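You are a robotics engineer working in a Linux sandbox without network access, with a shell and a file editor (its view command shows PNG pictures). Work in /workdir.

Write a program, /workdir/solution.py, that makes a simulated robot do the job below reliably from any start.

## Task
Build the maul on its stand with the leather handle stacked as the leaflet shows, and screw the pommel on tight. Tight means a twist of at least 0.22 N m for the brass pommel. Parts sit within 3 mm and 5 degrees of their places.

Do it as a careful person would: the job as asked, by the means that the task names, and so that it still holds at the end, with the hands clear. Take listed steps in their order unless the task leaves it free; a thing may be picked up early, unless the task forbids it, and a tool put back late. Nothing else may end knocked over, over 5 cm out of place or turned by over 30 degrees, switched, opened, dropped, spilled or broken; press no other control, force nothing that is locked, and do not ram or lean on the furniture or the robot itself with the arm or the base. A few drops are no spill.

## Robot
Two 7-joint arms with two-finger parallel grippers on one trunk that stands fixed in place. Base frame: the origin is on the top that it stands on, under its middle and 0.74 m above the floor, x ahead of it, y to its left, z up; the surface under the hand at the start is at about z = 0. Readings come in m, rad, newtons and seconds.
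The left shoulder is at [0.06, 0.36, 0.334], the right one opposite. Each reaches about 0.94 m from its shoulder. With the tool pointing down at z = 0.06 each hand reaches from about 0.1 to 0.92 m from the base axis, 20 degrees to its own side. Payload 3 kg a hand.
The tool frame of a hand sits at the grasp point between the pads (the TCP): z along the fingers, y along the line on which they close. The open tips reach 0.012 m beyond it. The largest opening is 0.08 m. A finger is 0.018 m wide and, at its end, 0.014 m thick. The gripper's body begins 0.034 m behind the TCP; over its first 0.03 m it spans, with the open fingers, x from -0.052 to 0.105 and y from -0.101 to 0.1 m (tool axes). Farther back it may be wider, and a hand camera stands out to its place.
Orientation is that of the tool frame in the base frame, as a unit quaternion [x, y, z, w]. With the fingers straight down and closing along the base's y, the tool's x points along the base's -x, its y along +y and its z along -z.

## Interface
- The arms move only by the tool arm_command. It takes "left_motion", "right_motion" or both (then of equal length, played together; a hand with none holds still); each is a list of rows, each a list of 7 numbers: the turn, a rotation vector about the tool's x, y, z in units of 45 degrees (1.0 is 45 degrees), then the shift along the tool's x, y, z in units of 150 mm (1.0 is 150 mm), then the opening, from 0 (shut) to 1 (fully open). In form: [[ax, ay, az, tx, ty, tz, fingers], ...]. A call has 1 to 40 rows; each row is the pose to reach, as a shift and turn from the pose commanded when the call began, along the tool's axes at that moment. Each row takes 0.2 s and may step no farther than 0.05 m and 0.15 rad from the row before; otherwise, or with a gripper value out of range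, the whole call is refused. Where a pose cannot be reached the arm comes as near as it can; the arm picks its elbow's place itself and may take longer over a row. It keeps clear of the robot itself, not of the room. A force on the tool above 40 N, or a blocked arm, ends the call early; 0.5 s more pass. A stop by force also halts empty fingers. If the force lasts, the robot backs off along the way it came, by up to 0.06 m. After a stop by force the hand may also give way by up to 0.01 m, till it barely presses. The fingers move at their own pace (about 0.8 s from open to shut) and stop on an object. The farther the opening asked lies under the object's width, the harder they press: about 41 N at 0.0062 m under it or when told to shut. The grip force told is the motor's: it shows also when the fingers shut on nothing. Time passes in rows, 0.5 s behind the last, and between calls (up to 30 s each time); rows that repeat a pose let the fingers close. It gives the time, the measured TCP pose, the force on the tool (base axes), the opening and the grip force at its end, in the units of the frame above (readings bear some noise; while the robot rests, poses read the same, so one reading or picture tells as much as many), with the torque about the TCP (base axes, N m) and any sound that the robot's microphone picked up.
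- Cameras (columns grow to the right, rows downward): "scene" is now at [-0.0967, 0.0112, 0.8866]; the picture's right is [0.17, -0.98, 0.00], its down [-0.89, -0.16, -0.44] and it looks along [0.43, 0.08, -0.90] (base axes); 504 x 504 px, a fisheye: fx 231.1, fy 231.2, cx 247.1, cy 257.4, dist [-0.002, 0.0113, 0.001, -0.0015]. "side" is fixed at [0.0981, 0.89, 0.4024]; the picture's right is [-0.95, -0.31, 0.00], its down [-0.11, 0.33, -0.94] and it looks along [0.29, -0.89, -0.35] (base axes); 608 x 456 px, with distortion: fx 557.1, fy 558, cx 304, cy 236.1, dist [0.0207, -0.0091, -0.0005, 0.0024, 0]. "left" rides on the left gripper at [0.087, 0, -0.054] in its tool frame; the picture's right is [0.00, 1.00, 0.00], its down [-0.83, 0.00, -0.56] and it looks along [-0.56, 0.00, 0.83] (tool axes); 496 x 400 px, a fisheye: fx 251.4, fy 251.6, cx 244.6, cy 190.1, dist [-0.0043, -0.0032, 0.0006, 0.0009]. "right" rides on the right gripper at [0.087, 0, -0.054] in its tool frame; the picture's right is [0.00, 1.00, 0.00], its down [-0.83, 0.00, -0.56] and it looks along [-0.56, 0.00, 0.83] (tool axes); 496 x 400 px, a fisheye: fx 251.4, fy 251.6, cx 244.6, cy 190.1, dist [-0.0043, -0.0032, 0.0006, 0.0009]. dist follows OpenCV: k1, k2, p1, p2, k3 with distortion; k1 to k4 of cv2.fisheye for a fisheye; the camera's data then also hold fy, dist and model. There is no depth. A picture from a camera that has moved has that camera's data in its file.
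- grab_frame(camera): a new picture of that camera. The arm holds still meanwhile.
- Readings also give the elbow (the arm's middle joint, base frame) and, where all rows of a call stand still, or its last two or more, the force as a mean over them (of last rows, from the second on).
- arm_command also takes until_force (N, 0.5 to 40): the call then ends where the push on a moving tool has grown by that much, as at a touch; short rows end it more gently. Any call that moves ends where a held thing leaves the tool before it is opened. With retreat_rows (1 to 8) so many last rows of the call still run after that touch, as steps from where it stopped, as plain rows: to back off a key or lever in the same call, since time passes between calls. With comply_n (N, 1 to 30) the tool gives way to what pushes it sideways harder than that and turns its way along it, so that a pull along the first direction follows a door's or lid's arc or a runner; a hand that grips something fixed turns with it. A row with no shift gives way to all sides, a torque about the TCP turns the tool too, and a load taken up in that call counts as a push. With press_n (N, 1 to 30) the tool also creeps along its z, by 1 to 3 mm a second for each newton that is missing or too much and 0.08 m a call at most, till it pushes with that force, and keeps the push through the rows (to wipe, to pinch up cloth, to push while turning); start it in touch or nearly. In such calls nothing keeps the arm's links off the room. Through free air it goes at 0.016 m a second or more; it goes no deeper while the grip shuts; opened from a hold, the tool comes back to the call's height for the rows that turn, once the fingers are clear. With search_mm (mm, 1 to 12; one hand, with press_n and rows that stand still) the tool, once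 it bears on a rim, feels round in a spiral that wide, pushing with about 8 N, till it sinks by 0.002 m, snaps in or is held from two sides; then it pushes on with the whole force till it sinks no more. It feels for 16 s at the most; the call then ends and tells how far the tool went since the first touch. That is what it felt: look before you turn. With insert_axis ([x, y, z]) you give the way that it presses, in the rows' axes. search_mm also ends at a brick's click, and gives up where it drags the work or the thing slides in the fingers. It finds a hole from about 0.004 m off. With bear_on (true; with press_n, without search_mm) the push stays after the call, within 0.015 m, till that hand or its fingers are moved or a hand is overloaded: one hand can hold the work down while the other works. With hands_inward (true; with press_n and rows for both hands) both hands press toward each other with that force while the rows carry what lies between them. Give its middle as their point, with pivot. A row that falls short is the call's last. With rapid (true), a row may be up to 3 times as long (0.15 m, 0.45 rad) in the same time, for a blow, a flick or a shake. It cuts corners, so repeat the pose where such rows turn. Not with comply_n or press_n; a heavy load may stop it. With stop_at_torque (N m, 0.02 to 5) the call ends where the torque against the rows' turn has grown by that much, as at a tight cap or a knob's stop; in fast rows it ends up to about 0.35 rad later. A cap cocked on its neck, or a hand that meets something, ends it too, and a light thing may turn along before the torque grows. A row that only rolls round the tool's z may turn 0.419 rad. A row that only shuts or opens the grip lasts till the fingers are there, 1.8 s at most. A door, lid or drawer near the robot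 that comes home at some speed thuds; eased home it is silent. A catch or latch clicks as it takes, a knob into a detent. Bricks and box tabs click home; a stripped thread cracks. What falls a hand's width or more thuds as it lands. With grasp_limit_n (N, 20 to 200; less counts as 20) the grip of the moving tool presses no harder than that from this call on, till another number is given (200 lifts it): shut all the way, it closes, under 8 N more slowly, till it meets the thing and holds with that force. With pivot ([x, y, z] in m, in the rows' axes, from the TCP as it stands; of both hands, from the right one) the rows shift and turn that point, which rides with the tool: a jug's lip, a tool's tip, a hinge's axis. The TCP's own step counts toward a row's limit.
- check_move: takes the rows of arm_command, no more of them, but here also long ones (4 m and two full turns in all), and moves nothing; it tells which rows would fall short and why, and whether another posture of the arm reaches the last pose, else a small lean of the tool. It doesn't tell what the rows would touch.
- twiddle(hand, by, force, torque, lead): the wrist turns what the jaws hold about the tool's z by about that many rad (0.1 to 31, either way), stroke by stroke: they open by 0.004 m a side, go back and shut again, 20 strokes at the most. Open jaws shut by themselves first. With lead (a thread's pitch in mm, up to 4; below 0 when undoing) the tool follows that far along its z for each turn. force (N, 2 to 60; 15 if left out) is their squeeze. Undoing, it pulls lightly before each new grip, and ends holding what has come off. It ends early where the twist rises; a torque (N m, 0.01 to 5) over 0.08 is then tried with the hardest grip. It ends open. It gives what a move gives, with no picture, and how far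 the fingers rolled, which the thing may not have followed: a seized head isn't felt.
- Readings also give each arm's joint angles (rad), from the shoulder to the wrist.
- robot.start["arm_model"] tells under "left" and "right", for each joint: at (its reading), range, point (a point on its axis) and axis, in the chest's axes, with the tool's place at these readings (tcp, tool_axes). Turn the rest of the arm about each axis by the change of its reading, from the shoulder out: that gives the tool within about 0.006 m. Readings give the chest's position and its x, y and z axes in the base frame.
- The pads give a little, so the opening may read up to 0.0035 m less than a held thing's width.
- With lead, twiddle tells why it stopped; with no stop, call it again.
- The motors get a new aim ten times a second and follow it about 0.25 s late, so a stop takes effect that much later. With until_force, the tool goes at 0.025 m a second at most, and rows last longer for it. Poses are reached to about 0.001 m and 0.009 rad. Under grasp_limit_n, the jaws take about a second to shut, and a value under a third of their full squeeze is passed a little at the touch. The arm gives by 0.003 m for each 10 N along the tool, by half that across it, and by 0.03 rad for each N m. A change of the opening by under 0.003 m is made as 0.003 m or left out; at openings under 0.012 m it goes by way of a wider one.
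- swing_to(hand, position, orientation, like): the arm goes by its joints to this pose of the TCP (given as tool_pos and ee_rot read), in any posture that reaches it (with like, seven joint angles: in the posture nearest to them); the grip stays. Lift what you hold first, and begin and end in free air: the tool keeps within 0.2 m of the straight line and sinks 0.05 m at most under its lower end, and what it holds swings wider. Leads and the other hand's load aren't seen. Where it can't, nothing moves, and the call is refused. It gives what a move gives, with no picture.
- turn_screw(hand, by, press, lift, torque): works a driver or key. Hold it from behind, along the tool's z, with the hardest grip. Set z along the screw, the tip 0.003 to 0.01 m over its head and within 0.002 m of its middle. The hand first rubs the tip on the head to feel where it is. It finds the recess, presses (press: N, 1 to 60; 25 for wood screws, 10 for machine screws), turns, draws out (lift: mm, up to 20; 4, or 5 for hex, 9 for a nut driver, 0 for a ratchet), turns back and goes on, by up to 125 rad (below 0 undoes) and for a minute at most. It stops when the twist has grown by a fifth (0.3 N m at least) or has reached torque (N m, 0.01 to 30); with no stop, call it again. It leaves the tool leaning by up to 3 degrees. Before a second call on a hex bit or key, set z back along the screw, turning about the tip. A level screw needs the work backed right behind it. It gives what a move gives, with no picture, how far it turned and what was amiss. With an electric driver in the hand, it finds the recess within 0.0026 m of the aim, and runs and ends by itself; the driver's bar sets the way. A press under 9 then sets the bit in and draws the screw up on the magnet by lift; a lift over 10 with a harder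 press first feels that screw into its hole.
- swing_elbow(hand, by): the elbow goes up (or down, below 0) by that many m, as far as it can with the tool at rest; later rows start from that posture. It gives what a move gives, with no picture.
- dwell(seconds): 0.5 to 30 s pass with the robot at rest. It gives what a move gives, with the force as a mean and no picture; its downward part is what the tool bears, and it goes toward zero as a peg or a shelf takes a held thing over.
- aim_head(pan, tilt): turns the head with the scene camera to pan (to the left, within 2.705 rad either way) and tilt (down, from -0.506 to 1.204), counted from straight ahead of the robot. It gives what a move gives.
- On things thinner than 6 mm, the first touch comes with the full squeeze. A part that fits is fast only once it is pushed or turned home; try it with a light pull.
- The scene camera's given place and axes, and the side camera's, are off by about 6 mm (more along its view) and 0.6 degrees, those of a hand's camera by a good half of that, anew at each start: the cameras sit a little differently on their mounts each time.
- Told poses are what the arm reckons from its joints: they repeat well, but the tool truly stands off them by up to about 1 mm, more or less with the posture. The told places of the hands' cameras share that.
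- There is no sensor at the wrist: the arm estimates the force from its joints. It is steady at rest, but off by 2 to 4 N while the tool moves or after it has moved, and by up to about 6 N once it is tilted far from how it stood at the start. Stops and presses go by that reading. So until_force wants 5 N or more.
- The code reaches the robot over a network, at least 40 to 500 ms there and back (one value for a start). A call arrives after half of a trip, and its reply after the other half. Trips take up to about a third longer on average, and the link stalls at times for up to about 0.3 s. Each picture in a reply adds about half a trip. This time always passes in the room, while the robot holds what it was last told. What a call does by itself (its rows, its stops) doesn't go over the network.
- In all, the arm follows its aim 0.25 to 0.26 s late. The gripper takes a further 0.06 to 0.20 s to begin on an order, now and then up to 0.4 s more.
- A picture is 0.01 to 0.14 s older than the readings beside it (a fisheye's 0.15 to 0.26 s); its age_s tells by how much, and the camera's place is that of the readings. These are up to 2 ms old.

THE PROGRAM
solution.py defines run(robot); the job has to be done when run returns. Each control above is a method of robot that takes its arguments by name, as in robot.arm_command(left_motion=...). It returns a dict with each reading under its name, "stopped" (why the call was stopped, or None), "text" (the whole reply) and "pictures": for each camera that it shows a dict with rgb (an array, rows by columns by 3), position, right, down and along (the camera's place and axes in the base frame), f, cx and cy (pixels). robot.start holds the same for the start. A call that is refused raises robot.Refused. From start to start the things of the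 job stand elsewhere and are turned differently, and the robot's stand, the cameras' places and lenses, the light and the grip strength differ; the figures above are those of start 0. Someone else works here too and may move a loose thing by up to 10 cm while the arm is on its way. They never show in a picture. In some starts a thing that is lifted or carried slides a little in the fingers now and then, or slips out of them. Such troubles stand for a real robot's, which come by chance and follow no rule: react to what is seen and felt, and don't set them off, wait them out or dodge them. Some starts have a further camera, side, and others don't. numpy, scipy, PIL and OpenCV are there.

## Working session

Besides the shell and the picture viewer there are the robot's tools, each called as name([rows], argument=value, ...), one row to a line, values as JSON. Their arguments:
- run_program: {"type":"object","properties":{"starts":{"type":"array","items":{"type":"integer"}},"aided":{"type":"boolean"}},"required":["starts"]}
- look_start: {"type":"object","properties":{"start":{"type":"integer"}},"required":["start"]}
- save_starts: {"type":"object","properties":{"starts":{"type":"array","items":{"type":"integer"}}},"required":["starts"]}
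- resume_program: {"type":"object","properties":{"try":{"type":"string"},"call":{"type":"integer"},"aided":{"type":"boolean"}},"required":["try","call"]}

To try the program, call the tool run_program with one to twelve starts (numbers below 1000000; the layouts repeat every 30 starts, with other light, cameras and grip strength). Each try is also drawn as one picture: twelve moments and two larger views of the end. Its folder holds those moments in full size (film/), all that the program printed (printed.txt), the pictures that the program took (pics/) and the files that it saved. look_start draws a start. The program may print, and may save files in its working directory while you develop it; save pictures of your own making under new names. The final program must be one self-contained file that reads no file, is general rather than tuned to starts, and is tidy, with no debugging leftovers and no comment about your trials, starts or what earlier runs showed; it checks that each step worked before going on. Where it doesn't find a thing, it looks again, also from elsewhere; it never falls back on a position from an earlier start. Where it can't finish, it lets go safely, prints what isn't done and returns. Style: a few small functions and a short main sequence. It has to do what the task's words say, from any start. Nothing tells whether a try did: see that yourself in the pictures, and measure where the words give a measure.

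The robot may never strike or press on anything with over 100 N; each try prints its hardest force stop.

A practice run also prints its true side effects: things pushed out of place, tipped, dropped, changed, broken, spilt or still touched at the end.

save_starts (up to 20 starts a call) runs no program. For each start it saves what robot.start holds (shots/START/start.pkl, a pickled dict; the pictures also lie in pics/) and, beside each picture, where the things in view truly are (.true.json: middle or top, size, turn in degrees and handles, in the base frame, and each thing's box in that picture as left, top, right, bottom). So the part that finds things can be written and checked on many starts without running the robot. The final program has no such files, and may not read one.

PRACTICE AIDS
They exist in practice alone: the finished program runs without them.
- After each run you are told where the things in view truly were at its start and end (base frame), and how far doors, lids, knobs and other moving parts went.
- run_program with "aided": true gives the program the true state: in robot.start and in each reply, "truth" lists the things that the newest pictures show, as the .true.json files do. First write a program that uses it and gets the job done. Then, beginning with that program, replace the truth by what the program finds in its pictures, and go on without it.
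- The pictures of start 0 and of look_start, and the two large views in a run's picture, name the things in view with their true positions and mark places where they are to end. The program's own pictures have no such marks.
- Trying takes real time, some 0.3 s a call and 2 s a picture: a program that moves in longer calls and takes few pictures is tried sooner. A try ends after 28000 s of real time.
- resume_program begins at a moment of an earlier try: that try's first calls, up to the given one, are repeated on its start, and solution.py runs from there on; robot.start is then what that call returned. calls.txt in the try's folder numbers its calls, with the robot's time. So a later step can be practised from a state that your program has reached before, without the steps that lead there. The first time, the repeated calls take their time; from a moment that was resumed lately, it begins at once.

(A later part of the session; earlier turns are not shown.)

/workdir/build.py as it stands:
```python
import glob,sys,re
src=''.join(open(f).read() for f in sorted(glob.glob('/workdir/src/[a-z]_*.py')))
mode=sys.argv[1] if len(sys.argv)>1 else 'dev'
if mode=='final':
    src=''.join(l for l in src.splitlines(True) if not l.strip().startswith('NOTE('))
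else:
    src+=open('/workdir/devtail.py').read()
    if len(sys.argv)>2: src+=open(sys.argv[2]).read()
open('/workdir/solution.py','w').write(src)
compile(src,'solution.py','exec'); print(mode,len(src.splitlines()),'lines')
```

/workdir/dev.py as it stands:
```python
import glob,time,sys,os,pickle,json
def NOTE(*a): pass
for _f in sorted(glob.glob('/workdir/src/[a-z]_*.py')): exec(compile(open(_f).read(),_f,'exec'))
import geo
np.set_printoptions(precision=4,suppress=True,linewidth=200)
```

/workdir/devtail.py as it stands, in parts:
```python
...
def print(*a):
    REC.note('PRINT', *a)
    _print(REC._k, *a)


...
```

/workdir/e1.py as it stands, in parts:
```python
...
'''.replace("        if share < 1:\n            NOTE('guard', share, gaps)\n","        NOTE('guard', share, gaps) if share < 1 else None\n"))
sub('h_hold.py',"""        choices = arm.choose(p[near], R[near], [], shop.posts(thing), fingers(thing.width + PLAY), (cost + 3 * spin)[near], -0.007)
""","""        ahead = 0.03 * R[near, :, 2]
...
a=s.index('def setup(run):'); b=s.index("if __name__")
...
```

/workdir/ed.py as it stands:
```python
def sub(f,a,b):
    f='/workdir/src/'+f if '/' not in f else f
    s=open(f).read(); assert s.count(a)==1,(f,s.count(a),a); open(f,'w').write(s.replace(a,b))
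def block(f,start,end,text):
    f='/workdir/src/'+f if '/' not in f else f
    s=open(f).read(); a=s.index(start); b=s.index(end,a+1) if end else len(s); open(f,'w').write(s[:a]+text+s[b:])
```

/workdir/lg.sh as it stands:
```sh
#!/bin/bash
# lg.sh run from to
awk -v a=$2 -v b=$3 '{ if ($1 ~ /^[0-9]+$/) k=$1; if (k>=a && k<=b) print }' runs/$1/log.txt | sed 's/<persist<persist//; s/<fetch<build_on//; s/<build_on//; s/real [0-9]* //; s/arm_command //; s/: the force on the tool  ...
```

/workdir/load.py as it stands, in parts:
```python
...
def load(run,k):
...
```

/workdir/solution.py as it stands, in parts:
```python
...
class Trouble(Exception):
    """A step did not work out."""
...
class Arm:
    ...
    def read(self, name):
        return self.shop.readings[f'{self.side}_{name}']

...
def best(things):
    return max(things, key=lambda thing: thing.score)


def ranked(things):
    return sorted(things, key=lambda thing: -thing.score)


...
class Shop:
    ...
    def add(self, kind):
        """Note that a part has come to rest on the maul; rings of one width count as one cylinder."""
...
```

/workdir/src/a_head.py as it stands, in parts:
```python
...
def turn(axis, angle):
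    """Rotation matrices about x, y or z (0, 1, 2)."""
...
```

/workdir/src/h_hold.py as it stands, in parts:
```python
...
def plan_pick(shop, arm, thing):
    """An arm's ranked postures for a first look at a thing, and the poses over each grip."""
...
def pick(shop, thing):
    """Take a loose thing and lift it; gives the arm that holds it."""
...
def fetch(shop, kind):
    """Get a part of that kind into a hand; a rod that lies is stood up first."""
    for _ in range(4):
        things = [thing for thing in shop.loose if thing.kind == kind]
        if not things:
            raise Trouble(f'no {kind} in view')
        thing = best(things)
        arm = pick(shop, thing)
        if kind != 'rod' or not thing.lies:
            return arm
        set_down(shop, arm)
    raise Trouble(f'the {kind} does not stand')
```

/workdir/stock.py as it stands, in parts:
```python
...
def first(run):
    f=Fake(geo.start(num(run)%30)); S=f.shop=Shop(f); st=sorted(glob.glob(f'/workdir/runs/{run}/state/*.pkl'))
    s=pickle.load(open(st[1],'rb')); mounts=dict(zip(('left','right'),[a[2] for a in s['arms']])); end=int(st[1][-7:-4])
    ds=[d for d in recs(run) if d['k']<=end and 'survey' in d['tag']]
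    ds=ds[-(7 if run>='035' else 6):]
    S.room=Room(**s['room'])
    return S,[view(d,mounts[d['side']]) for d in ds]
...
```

```bash
cd /workdir && ./lg.sh 038_start194 275 300 220; echo ------; ./lg.sh 038_start200 165 190 240; echo -----; ./lg.sh 038_start183 185 203 240
```

```text
275 PIC right look<approach<pick
   NOTE 275 seen red spacer [red spacer p[ 0.2598 -0.1293  0.016 ] tilt0.1 sc0.53 err[ 0.2 -0.7  1.5]] [red spacer p[ 0.2595 -0.13    0.0164] tilt0.1 sc0.79 err[0.5 0.  1.1]] 0.504
276 t=536.1 right move<reach<pick [0.2707, -0.1193, 0.0522] w 0.0476 F [1.2, 2.1, -1.8] q    
277 t=538.5 right move<reach<pick [0.2598, -0.1289, 0.0259] w 0.0476 F [1.5, 0.4, -0.5] q   {'until_force': 8} 
278 t=539.9 right grip<pick [0.2596, -0.129, 0.0259] w 0.0316 F [1.6, 0.9, 0.3] q    
279 t=541.3 right move<pick [0.2707, -0.1183, 0.052] w 0.0316 F [-1.7, 1.9, -2.0] q    
280 t=543.1 right move<pick [0.2707, -0.1184, 0.1115] w 0.0316 F [-0.2, 0.1, -3.2] q    
281 t=545.2 swing_to right swing_straight<swing<take_up<present<put_on [0.4028, -0.1744, 0.2724] w 0.0316 F [-0.2, 1.4, -2.2] q [0.117, -0.04, 0.284, 2.246, 0.187, 1.522, 0.175] ('OFF', [0.32, -0.04, 0.08, 2.25, 0.18, 1.
282 t=547.3 swing_to right swing_straight<swing<take_up<present<put_on [0.3558, 0.0314, 0.2495] w 0.0316 F [0.3, 0.8, -1.9] q [0.649, 0.18, 0.173, 2.032, 0.262, 1.379, 0.496]   
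283 t=548.6 dwell right take_up<present<put_on [0.356, 0.0311, 0.2497] w 0.0316 F [0.3, 0.9, -1.8] q   {'seconds': 0.5} 
284 PIC right look<measure<put_on
   NOTE 284 measure right [red spacer p[0.356  0.0311 0.2398] tilt0.1 sc0.56 err[ 0.  -0.1  0.7]] [stand p[0.3121 0.0225 0.    ] tilt0.0 sc0.52 err[-0.1 -0.5  0.5]]
   NOTE 284 prior [red spacer p[0.356  0.0311 0.2398] tilt0.1 sc0.79 err[ 0.  -0.1  0.7]]
285 t=550.7 right move<reach<put_on [0.312, 0.0231, 0.2498] w 0.0316 F [0.3, 1.3, -2.8] q    
286 t=551.9 right move<put_on [0.3119, 0.0219, 0.2409] w 0.0316 F [0.1, 1.1, -1.5] q    
287 t=557.1 right move<put_on [0.3123, 0.0228, 0.1999] w 0.0316 F [0.4, 0.0, -1.9] q   {'until_force': 6} 
   NOTE 287 lowered red spacer [  0.16    0.277 189.97 ] [ 0.4  0.  -1.9]
288 t=558.3 right grip [0.3124, 0.023, 0.2002] w 0.0534 F [-0.1, 0.3, -1.6] q    
289 t=559.9 right move<reach [0.3115, 0.0222, 0.2751] w 0.0534 F [0.8, 0.7, -1.4] q    
290 PIC right look
   NOTE 290 top red spacer 0.25712508 370.1265 red
STEP 290 build_on tan disc
PRINT the right arm cannot get there; trying again
291 t=564.4 swing_to right swing_straight<swing<raise_hands<let_go [0.4303, -0.3245, 0.4246] w 0.0534 F [1.3, 1.0, -3.0] q [-0.168, -0.4, 0.211, 2.196, 0.086, 1.639, 0.009]   
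292 t=566.2 swing_to left swing_straight<swing<take_up<look_at<survey [0.5003, 0.4381, 0.3099] w 0.053 F [-0.3, 0.2, 1.3] q [0.108, -0.133, -0.26, 2.236, -0.072, 1.288, -0.12]   
293 t=567.5 dwell right take_up<look_at<survey [0.4303, -0.3245, 0.4245] w 0.0534 F [1.3, 1.0, -3.0] q   {'seconds': 0.5} 
294 PIC left look<look_at<survey
295 t=569.3 swing_to left swing_straight<swing<take_up<look_at<survey [0.3607, 0.528, 0.3032] w 0.053 F [-0.7, -0.1, 0.8] q [0.007, -0.358, -0.393, 2.456, -0.279, 1.457, -0.237]   
296 t=570.6 dwell right take_up<look_at<survey [0.4303, -0.3245, 0.4242] w 0.0534 F [0.9, 1.0, -2.2] q   {'seconds': 0.5} 
297 PIC left look<look_at<survey
298 t=574.3 swing_to left swing_straight<swing<take_up<look_at<survey [0.3001, 0.1186, 0.2853] w 0.053 F [1.5, 0.1, 0.5] q [0.86, -0.234, 0.122, 2.443, -0.323, 1.496, -0.478]   
299 t=575.6 dwell right take_up<look_at<survey [0.4304, -0.3244, 0.4243] w 0.0534 F [0.9, 1.0, -2.3] q   {'seconds': 0.5} 
300 PIC left look<look_at<survey
------
165 PIC left look
   NOTE 165 seat [rod p[0.3056 0.0772 0.018 ] tilt0.0 sc0.57 err[0.4 0.8 0.5]] [rod p[0.3046 0.0787 0.025 ] tilt0.0 sc0.54 err[ 1.4 -0.7 -6.5]]
STEP 165 build_on head
166 t=320.0 swing_to left swing_straight<swing<take_up<approach<pick [0.2817, -0.1223, 0.2564] w 0.0306 F [-1.4, 2.6, -2.8] q [0.244, 0.19, 1.018, 2.122, -0.513, 1.11, -0.916]   
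167 t=321.5 swing_to left swing_straight<swing<take_up<approach<pick [0.2178, 0.0162, 0.1268] w 0.0306 F [-1.8, -2.2, 0.1] q [-0.182, 0.354, 1.306, 2.51, -0.475, 0.995, -1.337]   
168 t=323.1 swing_to left swing_straight<swing<take_up<approach<pick [0.19, 0.0946, 0.104] w 0.0306 F [-1.7, -0.9, 0.6] q [-0.538, 0.616, 1.499, 2.705, -0.731, 1.059, -1.941]   
169 t=324.3 dwell right take_up<approach<pick [0.4307, -0.3242, 0.4243] w 0.0666 F [0.0, 0.5, 0.8] q   {'seconds': 0.5} 
170 PIC left look<approach<pick
171 t=326.0 left move<reach<approach<pick [0.1479, 0.0579, 0.0728] w 0.0799 F [0.2, 0.2, -0.3] q    
172 PIC left look<approach<pick
   NOTE 172 seen head [head p[0.1067 0.0955 0.0286] tilt89.9 sc0.54 err[ 0.   1.  -0.7]] [head p[0.1071 0.0959 0.0274] tilt90.4 sc0.77 err[-0.4  0.5  0.8]] 0.521
173 t=327.7 left move<reach<pick [0.1481, 0.0721, 0.0579] w 0.069 F [0.8, -0.9, -2.7] q    
174 t=330.0 left move<reach<pick [0.1384, 0.0775, 0.0279] w 0.069 F [-1.4, -1.2, -0.5] q   {'until_force': 8} 
175 t=331.7 left grip<pick [0.1384, 0.0773, 0.028] w 0.053 F [-1.2, -1.3, -0.9] q    
176 t=333.2 left move<pick [0.1478, 0.0717, 0.0572] w 0.053 F [-1.9, 1.5, -5.1] q    
177 t=334.8 left move<pick [0.1474, 0.0719, 0.1166] w 0.053 F [-0.8, 1.5, -3.4] q    
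178 t=338.4 swing_to left swing_straight<swing<take_up<present<put_on [0.1816, -0.0051, 0.1343] w 0.053 F [0.0, 0.6, -2.9] q [0.124, 0.567, 1.086, 2.251, -0.312, 1.363, -0.913]   
179 t=340.1 swing_to left swing_straight<swing<take_up<present<put_on [0.323, 0.0094, 0.2597] w 0.053 F [-3.1, 2.0, -4.7] q [0.218, 0.131, 0.813, 2.114, -0.255, 1.504, -0.798]   
180 t=342.5 swing_to left swing_straight<swing<take_up<present<put_on [0.3569, 0.0576, 0.2764] w 0.053 F [-3.5, 0.8, -3.9] q [0.316, 0.468, 0.356, 1.759, 0.255, 2.096, 0.386]   
181 t=343.6 dwell right take_up<present<put_on [0.4307, -0.3243, 0.4243] w 0.0666 F [-0.1, 0.9, 0.9] q   {'seconds': 0.5} 
182 PIC left look<measure<put_on
   NOTE 182 measure left [head p[0.3568 0.0577 0.2406] tilt0.1 sc0.73 err[-0.8  0.3 -0.6]] [stand p[0.2996 0.0707 0.    ] tilt0.0 sc0.00 err[6.4 6.3 0.5]]
   NOTE 182 prior [head p[0.3574 0.0575 0.2406] tilt0.1 sc0.77 err[-1.4  0.6 -0.6]]
PRINT the head or the stand is not where it should be; trying again
183 t=345.3 left move<let_go [0.358, 0.0583, 0.3165] w 0.053 F [-1.7, 0.7, -5.3] q    
184 t=347.3 swing_to left swing_straight<swing<take_up<set_down<let_go [0.1695, -0.0581, 0.0991] w 0.053 F [-1.2, 1.6, -3.0] q [0.628, 0.763, 0.471, 1.88, 0.29, 1.627, 0.487]   
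185 t=348.4 dwell right take_up<set_down<let_go [0.4307, -0.3242, 0.4243] w 0.0666 F [-0.3, 0.9, 0.7] q   {'seconds': 0.5} 
186 t=349.6 left move<reach<set_down<let_go [0.17, -0.0571, 0.0576] w 0.053 F [-2.2, 1.5, -2.7] q    
187 t=352.3 left move<release<set_down<let_go [0.17, -0.0572, 0.0423] w 0.053 F [-1.9, 1.6, -2.0] q   {'until_force': 6} stopped in row 10 (left hand)
188 t=353.5 left grip<release<set_down<let_go [0.17, -0.0573, 0.0423] w 0.0799 F [-1.7, 1.5, -0.5] q    
189 t=355.4 left move<set_down<let_go [0.2107, -0.0811, 0.0896] w 0.0799 F [-3.0, 1.3, -1.6] q    
190 t=357.8 left move<raise_hands<let_go [0.2112, -0.0815, 0.2852] w 0.0799 F [-1.8, 0.4, -3.1] q    
-----
185 t=369.7 swing_to right swing_straight<swing<take_up<approach<pick [0.3749, 0.0685, 0.169] w 0.0663 F [-0.7, -0.6, -0.2] q [0.044, 0.293, 0.93, 2.321, -0.878, 0.675, 0.04]   
186 t=371.3 swing_to right swing_straight<swing<take_up<approach<pick [0.159, 0.109, 0.106] w 0.0663 F [-3.1, -0.4, -0.6] q [0.195, 0.464, 0.993, 2.512, -0.897, 0.316, 0.12]   
187 t=372.5 dwell right take_up<approach<pick [0.1597, 0.1089, 0.1061] w 0.0663 F [-3.0, -0.3, -0.7] q   {'seconds': 0.5} 
188 PIC right look<approach<pick
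189 t=374.4 right move<reach<approach<pick [0.135, 0.1589, 0.0761] w 0.08 F [-1.7, 0.2, 0.4] q    
190 PIC right look<approach<pick
   NOTE 190 seen head [head p[0.1228 0.2039 0.0272] tilt89.7 sc0.65 err[0.  0.9 0.6]] [head p[0.1226 0.2039 0.0273] tilt89.9 sc0.80 err[0.3 0.9 0.6]] 0.632
191 t=376.0 right move<reach<pick [0.1348, 0.1617, 0.0569] w 0.0691 F [-1.5, 0.4, 0.7] q    
192 t=378.4 right move<reach<pick [0.1319, 0.1682, 0.0275] w 0.0691 F [-1.3, -0.3, 0.6] q   {'until_force': 8} 
193 t=380.0 right grip<pick [0.1323, 0.1682, 0.0277] w 0.053 F [-1.7, -0.8, 0.9] q    
194 t=381.3 right move<pick [0.1341, 0.1623, 0.0569] w 0.053 F [-1.1, -0.3, -2.1] q    
195 t=383.1 right move<pick [0.1345, 0.162, 0.1171] w 0.053 F [-1.6, -0.8, -2.0] q    
196 t=385.5 swing_to right swing_straight<swing<take_up<present<put_on [0.3951, -0.0164, 0.1345] w 0.053 F [-1.5, 1.1, -1.3] q [0.223, 0.456, 0.578, 2.046, -0.161, 1.246, 0.244]   
197 t=387.4 swing_to right swing_straight<swing<take_up<present<put_on [0.3524, -0.0732, 0.2767] w 0.053 F [-1.9, 2.1, -0.7] q [0.248, 0.379, 0.229, 1.957, 0.572, 2.025, 0.492]   
198 t=388.7 dwell right take_up<present<put_on [0.3523, -0.0731, 0.2767] w 0.053 F [-1.8, 2.3, -0.6] q   {'seconds': 0.5} 
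199 PIC right look<measure<put_on
   NOTE 199 measure right [head p[ 0.3515 -0.0731  0.2389] tilt0.1 sc0.74 err[-0.6  0.1  1.1]] [stand p[ 0.2906 -0.074   0.    ] tilt0.0 sc0.00 err[6.4 6.  0.5]]
   NOTE 199 prior [head p[ 0.352  -0.0731  0.2398] tilt0.1 sc0.80 err[-1.   0.1  0.2]]
PRINT the head or the stand is not where it should be; trying again
200 t=390.5 right move<let_go [0.3518, -0.0733, 0.3166] w 0.053 F [-0.4, 1.2, -2.4] q    
201 t=392.5 swing_to right swing_straight<swing<take_up<set_down<let_go [0.201, 0.0772, 0.2202] w 0.053 F [0.4, 1.1, -0.6] q [0.639, 0.653, 0.492, 1.693, 0.281, 1.967, 0.433]   
202 t=394.0 swing_to right swing_straight<swing<take_up<set_down<let_go [0.1699, 0.0817, 0.1062] w 0.053 F [0.1, 0.3, 0.2] q [0.897, 1.005, 0.429, 1.429, 0.002, 2.094, 0.367]   
203 t=395.2 dwell right take_up<set_down<let_go [0.1698, 0.0819, 0.1065] w 0.053 F [0.4, 0.3, 0.3] q   {'seconds': 0.5} 
```

```bash
cd /workdir && cat devtail.py; cat cm.py; cat load.py; ls runs/038_start200/crops | head -50; ls runs/038_start194/state
```

```text
# ======== dev only
import sys, os, pickle, time, traceback
sys.path.insert(0, '/workdir')
from rec import Rec
np.set_printoptions(precision=4, suppress=True, linewidth=200)
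REC, SHOP = None, None
_print = print


def print(*a):
    REC.note('PRINT', *a)
    _print(REC._k, *a)


def _truth(thing):
    word = {'rod': 'rod', 'head': 'head', 'stand': 'stand', 'bolster': 'bolster', 'washer': 'washer', 'pommel': 'pommel'}.get(thing.kind, thing.kind.split()[0])
    mid = thing.p + thing.axis * (thing.height / 2 if thing.kind != 'stand' else 0.0125)
    c = [np.array(t['centre']) - mid for t in REC.things if word in t['name']]
    return min(c, key=norm) * 1e3 if c else None


def _crop(v, th, label):
    pts, n = contour(v, th.shape, th.p, th.R); uv = v.project(th.p + pts @ th.R.T)
    if len(uv): c = (uv.min(0) + uv.max(0)) / 2; size = max(np.ptp(uv, axis=0).max() * 0.7, 20)
    else: c = v.project(th.p); size = 40
    k = 150 / size; M = np.array([[-k, 0, 150 + k * c[0]], [0, -k, 150 + k * c[1]]])
    im = cv2.warpAffine(v.picture['rgb'], M, (300, 300), flags=cv2.INTER_CUBIC)
    for u in uv: cv2.circle(im, tuple(((M @ [*u, 1]) * 16).astype(int).tolist()), 14, (255, 0, 255), -1, cv2.LINE_AA, 4)
    for i, l in enumerate(label.split('\n')): cv2.putText(im, l, (3, 13 + 14 * i), 0, 0.42, (255, 255, 0), 1)
    return im


def NOTE(tag, *a):
    try:
        views = [v for x in a for v in (x if isinstance(x, list) else [x]) if isinstance(v, View)]
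        things = [x for x in a if isinstance(x, Thing)]
        txt = []
        for x in a:
            if isinstance(x, Thing):
                e = _truth(x)
                txt.append('[%s p%s tilt%.1f sc%.2f%s]' % (x.kind, x.p, np.degrees(x.tilt), x.score, '' if e is None else ' err%s' % e.round(1)))
            elif isinstance(x, Arm): txt.append(x.side)
            elif isinstance(x, View) or isinstance(x, list) and x and isinstance(x[0], View): pass
            else: txt.append(str(np.round(x, 3) if isinstance(x, (np.ndarray, float, list)) else x))
        REC.note('   NOTE', REC._k, tag, *txt)
        os.makedirs('crops', exist_ok=True)
        for i, th in enumerate(things[:1] if tag == 'seen' else things):
            for j, v in enumerate(views):
                e = _truth(th)
                lab = '%d %s %s\nsc%.2f tilt%.0f\n%s' % (REC._k, tag, th.kind, th.score, np.degrees(th.tilt), '' if e is None else e.round(1))
                cv2.imwrite('crops/%03d_%s_%d%d.png' % (REC._k, tag, i, j), _crop(v, th, lab)[..., ::-1])
    except Exception:
        REC.note('NOTE failed', traceback.format_exc())


def _snapshot(shop):
    os.makedirs('state', exist_ok=True)
    d = lambda t: None if t is None else dict(t.__dict__)
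    pickle.dump(dict(room=shop.room.__dict__, maul=d(shop.maul), level=shop.level, built=shop.built, loose=[d(t) for t in shop.loose], surveyed=shop.surveyed,
                     heights=shop.heights, bare=shop.bare, arms=[(a.opening, d(a.held), a.mount) for a in shop.arms]), open('state/%03d.pkl' % REC._k, 'wb'))


_persist = persist


def persist(shop, step, *arguments):
    REC.note('STEP', REC._k, step.__name__, *arguments)
    _snapshot(shop)
    return _persist(shop, step, *arguments)


_run = run


def run(robot):
    global REC
    REC = Rec(robot, 1000, 1900)
    try:
        _run(REC)
    except Exception:
        print(traceback.format_exc())
    _print('calls', REC._k, 'real %.0f' % (time.time() - REC._t0), 'cpu %.0f' % time.process_time())
import sys,glob,cv2,numpy as np
# cm.py cols glob...
fs=[f for g in sys.argv[2:] for f in sorted(glob.glob('/workdir/runs/'+g))]
ims=[]
for f in fs:
    i=cv2.imread(f); cv2.putText(i,f.split('/')[3][4:],(3,295),0,0.42,(0,255,255),1); ims.append(i)
c=int(sys.argv[1])
while len(ims)%c: ims.append(ims[0]*0)
cv2.imwrite('/workdir/v/m.png',np.vstack([np.hstack(ims[i:i+c]) for i in range(0,len(ims),c)])); print(len(fs))
from dry import *
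def load(run,k):
    n=int(run.split('start')[1]); f=Fake(geo.start(n%30)); S=f.shop=Shop(f)
    s=pickle.load(open(f'runs/{run}/state/{k:03d}.pkl','rb'))
    T=lambda d:None if d is None else Thing(**{k:v for k,v in d.items() if k in Thing.__dataclass_fields__})
    S.room=Room(**s['room']); S.maul=T(s['maul']); S.loose=[T(t) for t in s['loose']]
    for key in s:
        if key not in('room','maul','loose','arms'): setattr(S,key,s[key])
    for a,(o,h,m) in zip(S.arms,s['arms']): a.opening,a.held,a.mount=o,T(h),m
    with open(f'runs/{run}/all.pkl','rb') as fh:
        while True:
            try: kk,name,tag,kw,r=pickle.load(fh)
            except EOFError: break
            if kk>k: break
            S.readings.update(r)
    return f,S
054_seen_00.png
054_seen_01.png
072_seen_00.png
072_seen_01.png
091_seen_00.png
091_seen_01.png
109_seen_00.png
109_seen_01.png
151_seen_00.png
151_seen_01.png
159_measure_00.png
159_measure_10.png
165_seat_00.png
165_seat_10.png
172_seen_00.png
172_seen_01.png
182_measure_00.png
182_measure_10.png
218_seen_00.png
218_seen_01.png
227_measure_00.png
227_measure_10.png
239_seen_00.png
239_seen_01.png
247_measure_00.png
247_measure_10.png
258_seen_00.png
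258_seen_01.png
266_measure_00.png
266_measure_10.png
278_seen_00.png
278_seen_01.png
286_measure_00.png
286_measure_10.png
298_seen_00.png
298_seen_01.png
307_measure_00.png
307_measure_10.png
318_seen_00.png
318_seen_01.png
326_measure_00.png
326_measure_10.png
338_seen_00.png
338_seen_01.png
347_measure_00.png
347_measure_10.png
358_seen_00.png
358_seen_01.png
366_measure_00.png
366_measure_10.png
000.pkl
107.pkl
129.pkl
150.pkl
171.pkl
191.pkl
211.pkl
231.pkl
250.pkl
269.pkl
290.pkl
```

```bash
cd /workdir && cat > q8.py <<'EOF'
from load import *
f,S=load('038_start194',290)
for t in S.loose: print(t.kind,t.p.round(3),np.degrees(t.tilt).round(),t.axis.round(2),round(t.score,2))
print(S.maul.p)
t=[t for t in S.loose if t.kind=='tan disc' and t.lies][0]
for flip in (0,1):
    u=replace(t,p=t.top,R=t.R@turn(0,np.pi)) if flip else t
    S.loose=[x for x in S.loose if x is not t]+[u]
    for un in (0,2):
        S.unrest=un
        for arm in S.arms:
            c,h,R=plan_pick(S,arm,u)
            print(flip,un,arm.side,len(R),len(c),c[0][0] if c else None)
    S.loose=[x for x in S.loose if x is not u]+[t]
EOF
python q8.py; cat dry.py | head -80
```

```text
black disc [0.134 0.228 0.016] 91.0 [ 0.26 -0.97 -0.02] 0.78
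turquoise spacer [ 0.329 -0.27   0.017] 0.0 [-0. -0.  1.] 0.8
pommel [ 0.221 -0.389  0.007] 18.0 [ 0.01 -0.31  0.95] 0.8
tan disc [ 0.119 -0.244 -0.001] 0.0 [-0.  0.  1.] 0.88
tan disc [ 0.121 -0.153  0.016] 92.0 [ 0.69  0.73 -0.03] 0.75
red spacer [ 0.329 -0.34   0.017] 0.0 [-0. -0.  1.] 0.77
washer [ 0.26  -0.2    0.017] 0.0 [ 0. -0.  1.] 0.88
natural disc [ 0.077  0.101 -0.   ] 0.0 [ 0. -0.  1.] 0.67
[0.3121 0.0225 0.    ]
0 0 left 3 20 3.1038547808718677
0 0 right 3 3 4.912652881555582
0 2 left 3 26 4.100953877242859
0 2 right 3 4 6.782797729131118
1 0 left 5 6 4.333250523179029
1 0 right 5 0 None
1 2 left 5 6 5.564020746141537
1 2 right 5 0 None
import dev
from data import *
M=pickle.load(open('mounts.pkl','rb'))
class Fake:
    class Refused(Exception): pass
    def __init__(s,st): s.start=st; s.swings=0; s.w=0.03
    def state(s,arm,q):
        p,R=arm.frames(q)[-1]; return {arm.side+'_joint angles':q,arm.side+'_tool_pos':p,arm.side+'_ee_rot':Rotation.from_matrix(R).as_quat(),'stopped':None}
    def dwell(s,**k): return {}
    def swing_to(s,hand,like,**k): s.swings+=1; return s.state(getattr(s.shop,hand),np.array(like))
    def arm_command(s,**k):
        side='left' if 'left_motion' in k else 'right'; arm=getattr(s.shop,side); r=np.array(k[side+'_motion'][-1])
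        p=arm.p+arm.R@r[3:6]*0.15; R=arm.R@Rotation.from_rotvec(r[:3]*np.pi/4).as_matrix()
        q=arm.follow(arm.follow(arm.q,p,R)[-1],p,R)[-1]
        if arm.slack(q)<0.005: print('   !limit',sys._getframe(3).f_code.co_name,q.round(1))
        return {**s.state(arm,q),side+'_width':max(r[6]*0.08,s.w)}
LATEST={num(r)%30:os.path.basename(r) for r in sorted(glob.glob('/workdir/runs/019_*')+glob.glob('/workdir/runs/02[3-6]_*'))}
LATEST[26]='011_start26'
RUNS=[LATEST[k] for k in sorted(LATEST)]
def setup(run):
    f=Fake(geo.start(num(run)%30)); S=f.shop=Shop(f); st=sorted(glob.glob(f'/workdir/runs/{run}/state/*.pkl'))
    mounts=dict(zip(('left','right'),[a[2] for a in pickle.load(open(st[1],'rb'))['arms']])) if st else {s:M[run,s] for s in('left','right')}
    V=[view(d,mounts[d['side']]) for d in recs(run)[:6]]
    S.room=trace_room(V); S.take_stock(V); return f,S
def cached(run):
    fn=f'/tmp/stock2_{run}.pkl'
    f=Fake(geo.start(num(run)%30)); S=f.shop=Shop(f)
    if not os.path.exists(fn):
        _,S0=setup(run); pickle.dump((S0.maul.__dict__,[t.__dict__ for t in S0.loose],S0.heights,S0.bare,S0.room.__dict__),open(fn,'wb'))
    m,l,S.heights,S.bare,r=pickle.load(open(fn,'rb')); S.room=Room(**r); S.maul=Thing(**m); S.loose=[Thing(**t) for t in l]; S.surveyed=True
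    return f,S
if __name__=='__main__':
  dev.NOTE=lambda t,*a:t=='guard' and print('   !guard',sys._getframe(2).f_code.co_name,a[0],a[1].round(3)[[0,-1]])
  dev.Arm.look=lambda s:None; dev.recognise=lambda shop,th,v:setattr(shop.robot,'w',th.width) or True; dev.measure=lambda *a:None; dev.sits_right=lambda *a:True
  for run in RUNS:
    if len(sys.argv)>1 and str(num(run)%30) not in sys.argv[1:]: continue
    t0=time.time(); f,S=cached(run); print(num(run)%30,end=' '); raise_hands(S); out=[]
    op=dev.pick
    def pk(shop,th):
        f.w=th.width; a=op(shop,th); l=np.degrees(np.arccos(np.clip(-a.held.R[2,2],-1,1))); (l>45 or th.kind=='rod' or a.shoulder[1]*th.p[1]<0) and out.append('%s%s%d'%(th.kind[:3]+(':'+th.taken_by if th.lies else ''),a.side[0].upper(),l)); return a
    dev.pick=pk
    for k in LEAFLET:
        try: build_on(S,k)
        except Trouble as e:
            import traceback; out.append('FAIL %s: %s %s'%(k,e,[x.name for x in traceback.extract_tb(e.__traceback__)][-2])); c=[t for t in S.loose if t.kind==k]; c and S.loose.remove(best(c)); S.add(k)
            for a in S.arms: a.held=None
            raise_hands(S)
    dev.pick=op
    print(' '.join(out),'swings',f.swings,'%.0fs'%(time.time()-t0))
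```

```bash
cd /workdir && cat > q8.py <<'EOF'
from load import *
f,S=load('038_start194',290)
t=[t for t in S.loose if t.kind=='tan disc' and not t.lies][0]
e=[t for t in S.loose if t.kind=='tan disc' and t.lies][0]
for rem in (0,1):
    if rem: S.loose.remove(e)
    for arm in S.arms:
        c,h,R=plan_pick(S,arm,t)
        print(rem,arm.side,len(R),len(c),c[0][0] if c else None)
EOF
python q8.py; grep -n "tan" runs/036_start194/log.txt | head; tail -30 runs/038_start194/log.txt | cut -c1-200
```

```text
0 left 144 0 None
0 right 144 0 None
1 left 144 0 None
1 right 144 22 4.146712868419113
38:   NOTE 36 calib right [ 0.748  0.524 -0.59  -3.327 -1.09  -0.462] [stand p[ 0.3117  0.0222 -0.0011] tilt0.0 sc0.74 err[ 0.3 -0.2  1.6]] [0.683 0.738 0.687 0.718]
52:   NOTE 49 calib left [ 0.594 -0.493  2.156 -1.364  1.416  0.402] [stand p[ 0.312   0.0216 -0.0002] tilt0.0 sc0.74 err[0.  0.4 0.7]] [0.741 0.811 0.775 0.775]
69:   NOTE 63 measure left [rod p[ 0.2763 -0.012   0.0403] tilt0.1 sc0.55 err[ 0.7  0.1 -1.8]] [stand p[0.312 0.022 0.   ] tilt0.0 sc0.78 err[-0.  -0.   0.5]]
95:   NOTE 83 measure left [head p[ 0.3594 -0.008   0.2398] tilt0.4 sc0.67 err[ 0.6  0.8 -0.8]] [stand p[0.3115 0.0219 0.    ] tilt0.0 sc0.65 err[0.5 0.1 0.5]]
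121:   NOTE 103 measure left [bolster p[0.361  0.0202 0.2405] tilt0.2 sc0.64 err[ 0.   0.8 -1. ]] [stand p[0.3122 0.0218 0.    ] tilt0.0 sc0.58 err[-0.2  0.2  0.5]]
146:   NOTE 122 measure left [black disc p[0.3569 0.0203 0.241 ] tilt0.2 sc0.60 err[0.1 0.7 0.1]] [stand p[0.312  0.0218 0.    ] tilt0.0 sc0.60 err[0.  0.2 0.5]]
172:   NOTE 142 measure left [turquoise spacer p[0.3567 0.0197 0.2393] tilt1.4 sc0.52 err[0.2 0.3 0.2]] [stand p[0.3125 0.0218 0.    ] tilt0.0 sc0.65 err[-0.5  0.2  0.5]]
182:STEP 148 build_on tan disc
188:   NOTE 153 seen tan disc [tan disc p[0.2837 0.5326 0.0083] tilt0.0 sc0.36 err[ 37.3 -91.6   0.8]] [tan disc p[0.2833 0.5317 0.0107] tilt0.1 sc0.94 err[ 37.7 -90.7  -1.6]] 0.092
194:   NOTE 158 seen tan disc [tan disc p[0.3217 0.4414 0.01  ] tilt0.1 sc0.61 err[-0.7 -0.4 -0.9]] [tan disc p[0.3227 0.4402 0.0083] tilt0.2 sc0.94 err[-1.7  0.8  0.8]] 0.592
339 t=652.4 real 670 dwell right take_up<look_at<survey<persist<persist [0.4299, -0.3234, 0.424] w 0.0534 F [0.6, 0.9, -0.6] q   {'seconds': 0.5} 
340 PIC left look<look_at<survey<persist<persist
341 t=655.3 real 672 swing_to left swing_straight<swing<take_up<look_at<survey<persist<persist [0.3652, 0.4763, 0.3035] w 0.053 F [-0.8, 0.9, -0.2] q [-0.26, -0.374, -0.028, 2.496, -0.133, 1.452, -0.2
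342 t=656.6 real 673 dwell right take_up<look_at<survey<persist<persist [0.4299, -0.3233, 0.424] w 0.0534 F [0.0, 1.0, -0.8] q   {'seconds': 0.5} 
343 PIC left look<look_at<survey<persist<persist
344 t=659.3 real 676 swing_to left swing_straight<swing<take_up<look_at<survey<persist<persist [0.3681, 0.2077, 0.3032] w 0.053 F [0.5, 0.3, 0.7] q [0.379, -0.309, 0.038, 2.435, 0.077, 1.459, 0.124]  
345 t=660.6 real 677 dwell right take_up<look_at<survey<persist<persist [0.43, -0.3232, 0.424] w 0.0534 F [0.0, 0.9, -0.7] q   {'seconds': 0.5} 
346 PIC left look<look_at<survey<persist<persist
347 t=663.0 real 680 swing_to left swing_straight<swing<take_up<look_at<survey<persist<persist [0.4304, 0.3238, 0.4242] w 0.053 F [0.2, -0.4, 0.8] q [-0.168, -0.401, 0.213, 2.197, 0.086, 1.637, 0.01] 
348 t=664.6 real 681 swing_to right swing_straight<swing<take_up<look_at<survey<persist<persist [0.4157, -0.3651, 0.2852] w 0.0534 F [-0.2, 0.6, 0.3] q [-0.236, -0.115, 0.154, 2.3, 0.122, 1.595, 0.134
349 t=666.0 real 681 dwell right take_up<look_at<survey<persist<persist [0.416, -0.3648, 0.285] w 0.0534 F [-0.5, 0.7, -0.1] q   {'seconds': 0.5} 
350 PIC right look<look_at<survey<persist<persist
351 t=669.6 real 684 swing_to right swing_straight<swing<take_up<look_at<survey<persist<persist [0.1757, -0.0775, 0.3031] w 0.0534 F [0.4, 1.2, -2.4] q [0.527, -0.536, 0.475, 2.58, 0.396, 1.497, 0.255
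352 t=670.9 real 685 dwell right take_up<look_at<survey<persist<persist [0.1757, -0.0775, 0.3031] w 0.0534 F [0.4, 1.2, -2.4] q   {'seconds': 0.5} 
353 PIC right look<look_at<survey<persist<persist
354 t=674.3 real 688 swing_to right swing_straight<swing<take_up<look_at<survey<persist<persist [0.4111, -0.007, 0.3027] w 0.0534 F [0.2, 1.8, -1.9] q [0.218, 0.183, 0.646, 1.909, -0.185, 1.536, -0.11
355 t=675.6 real 689 dwell right take_up<look_at<survey<persist<persist [0.411, -0.0071, 0.3027] w 0.0534 F [0.1, 1.9, -1.9] q   {'seconds': 0.5} 
356 PIC right look<look_at<survey<persist<persist
357 t=678.8 real 692 swing_to right swing_straight<swing<take_up<look_at<survey<persist<persist [0.5824, -0.3713, 0.3097] w 0.0534 F [-0.2, 1.8, -0.5] q [-0.218, 0.094, 0.204, 1.97, -0.023, 1.33, -0.0
358 t=680.1 real 693 dwell right take_up<look_at<survey<persist<persist [0.5824, -0.3715, 0.3097] w 0.0534 F [-0.2, 1.8, -0.6] q   {'seconds': 0.5} 
359 PIC right look<look_at<survey<persist<persist
   NOTE 359 rolled black disc 0.381 0.271 [ 0.012 -0.011  0.016]
   NOTE 359 rolled black disc 0.441 0.648 [0.134 0.227 0.016]
   NOTE 359 hollow False -0.34639463
   NOTE 359 rolled pommel 0.513 0.44 [ 0.22  -0.395  0.018]
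   NOTE 359 rolled tan disc 0.364 0.551 [ 0.121 -0.154  0.016]
   NOTE 359 rolled tan disc 0.341 0.318 [0.667 0.515 0.017]
PRINT the right arm cannot get there
PRINT giving up. Not done: tan disc, red spacer, natural disc, tan disc, turquoise spacer, black disc, washer, pommel, tightening the pommel
360 t=693.5 real 711 swing_to right swing_straight<swing<raise_hands<let_go [0.4303, -0.3237, 0.4245] w 0.0534 F [0.7, 0.4, -2.0] q [-0.168, -0.4, 0.213, 2.194, 0.087, 1.639, 0.01]   
```

```bash
cd /workdir && cat > e_tmp.py <<'EOF'
from ed import *
sub('h_hold.py','''    """Get a part of that kind into a hand; a rod that lies is stood up first."""
    for _ in range(4):
        things = [thing for thing in shop.loose if thing.kind == kind]
        if not things:
            raise Trouble(f'no {kind} in view')
        thing = best(things)
        arm = pick(shop, thing)
        if kind != 'rod' or not thing.lies:
            return arm
''','''    """Get a part of that kind into a hand, another one at each attempt; a rod or head that lies is stood up first."""
    for _ in range(4):
        things = ranked(thing for thing in shop.loose if thing.kind == kind)
        if not things:
            raise Trouble(f'no {kind} in view')
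        thing = things[shop.attempt % len(things)]
        arm = pick(shop, thing)
        if not thing.lies or kind not in ('rod', 'head'):
            return arm
''')
EOF
python e_tmp.py && sed -i 's/\.unrest/.attempt/g' src/*.py && grep -n "attempt" src/*.py | cut -c1-170; python build.py final; python - <<'EOF'
import ast,re,collections
s=open('/workdir/solution.py').read()
t=ast.parse(s)
names=collections.Counter(re.findall(r'[A-Za-z_]\w*',s))
defs=set()
for n in ast.walk(t):
    if isinstance(n,(ast.FunctionDef,ast.ClassDef)): defs.add(n.name)
    elif isinstance(n,ast.Name) and isinstance(n.ctx,ast.Store): defs.add(n.id)
    elif isinstance(n,ast.alias): defs.add(n.asname or n.name)
    elif isinstance(n,ast.arg): defs.add(n.arg)
print([d for d in defs if names[d]<2])
# unused locals
for f in ast.walk(t):
    if isinstance(f,ast.FunctionDef):
        st={n.id for n in ast.walk(f) if isinstance(n,ast.Name) and isinstance(n.ctx,ast.Store)}|{a.arg for a in f.args.args}
        ld={n.id for n in ast.walk(f) if isinstance(n,ast.Name) and isinstance(n.ctx,ast.Load)}
        u=st-ld-{'_','self'}
        if u: print(f.name,u)
print('NOTE' in s, max(map(len,s.splitlines())))
EOF
```

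```text
src/c_arm.py:192:                + 10 * (abs(q - q[0]).max((0, -1)) - 0.5).clip(0) + self.shop.attempt * RANDOM.random(len(R))[index])
src/g_shop.py:19:        self.loose, self.surveyed, self.heights, self.bare, self.attempt = [], False, None, None, 0
src/h_hold.py:80:    careful = thing.lies and shop.attempt < 2
src/h_hold.py:198:    """Get a part of that kind into a hand, another one at each attempt; a rod or head that lies is stood up first."""
src/h_hold.py:203:        thing = things[shop.attempt % len(things)]
src/z_main.py:23:    for attempt in range(4):
src/z_main.py:24:        shop.attempt = attempt
src/z_main.py:26:            if attempt:
src/z_main.py:28:                survey(shop, 0.02 * (attempt - 1))
src/z_main.py:31:            print(f'{trouble}; trying again' if attempt < 3 else trouble)
final 1348 lines
['run']
False 150
```

```bash
cd /workdir && cp solution.py final_039.py && rm -rf src_bak_039 && cp -r src src_bak_039
```

```text
(no output)
```

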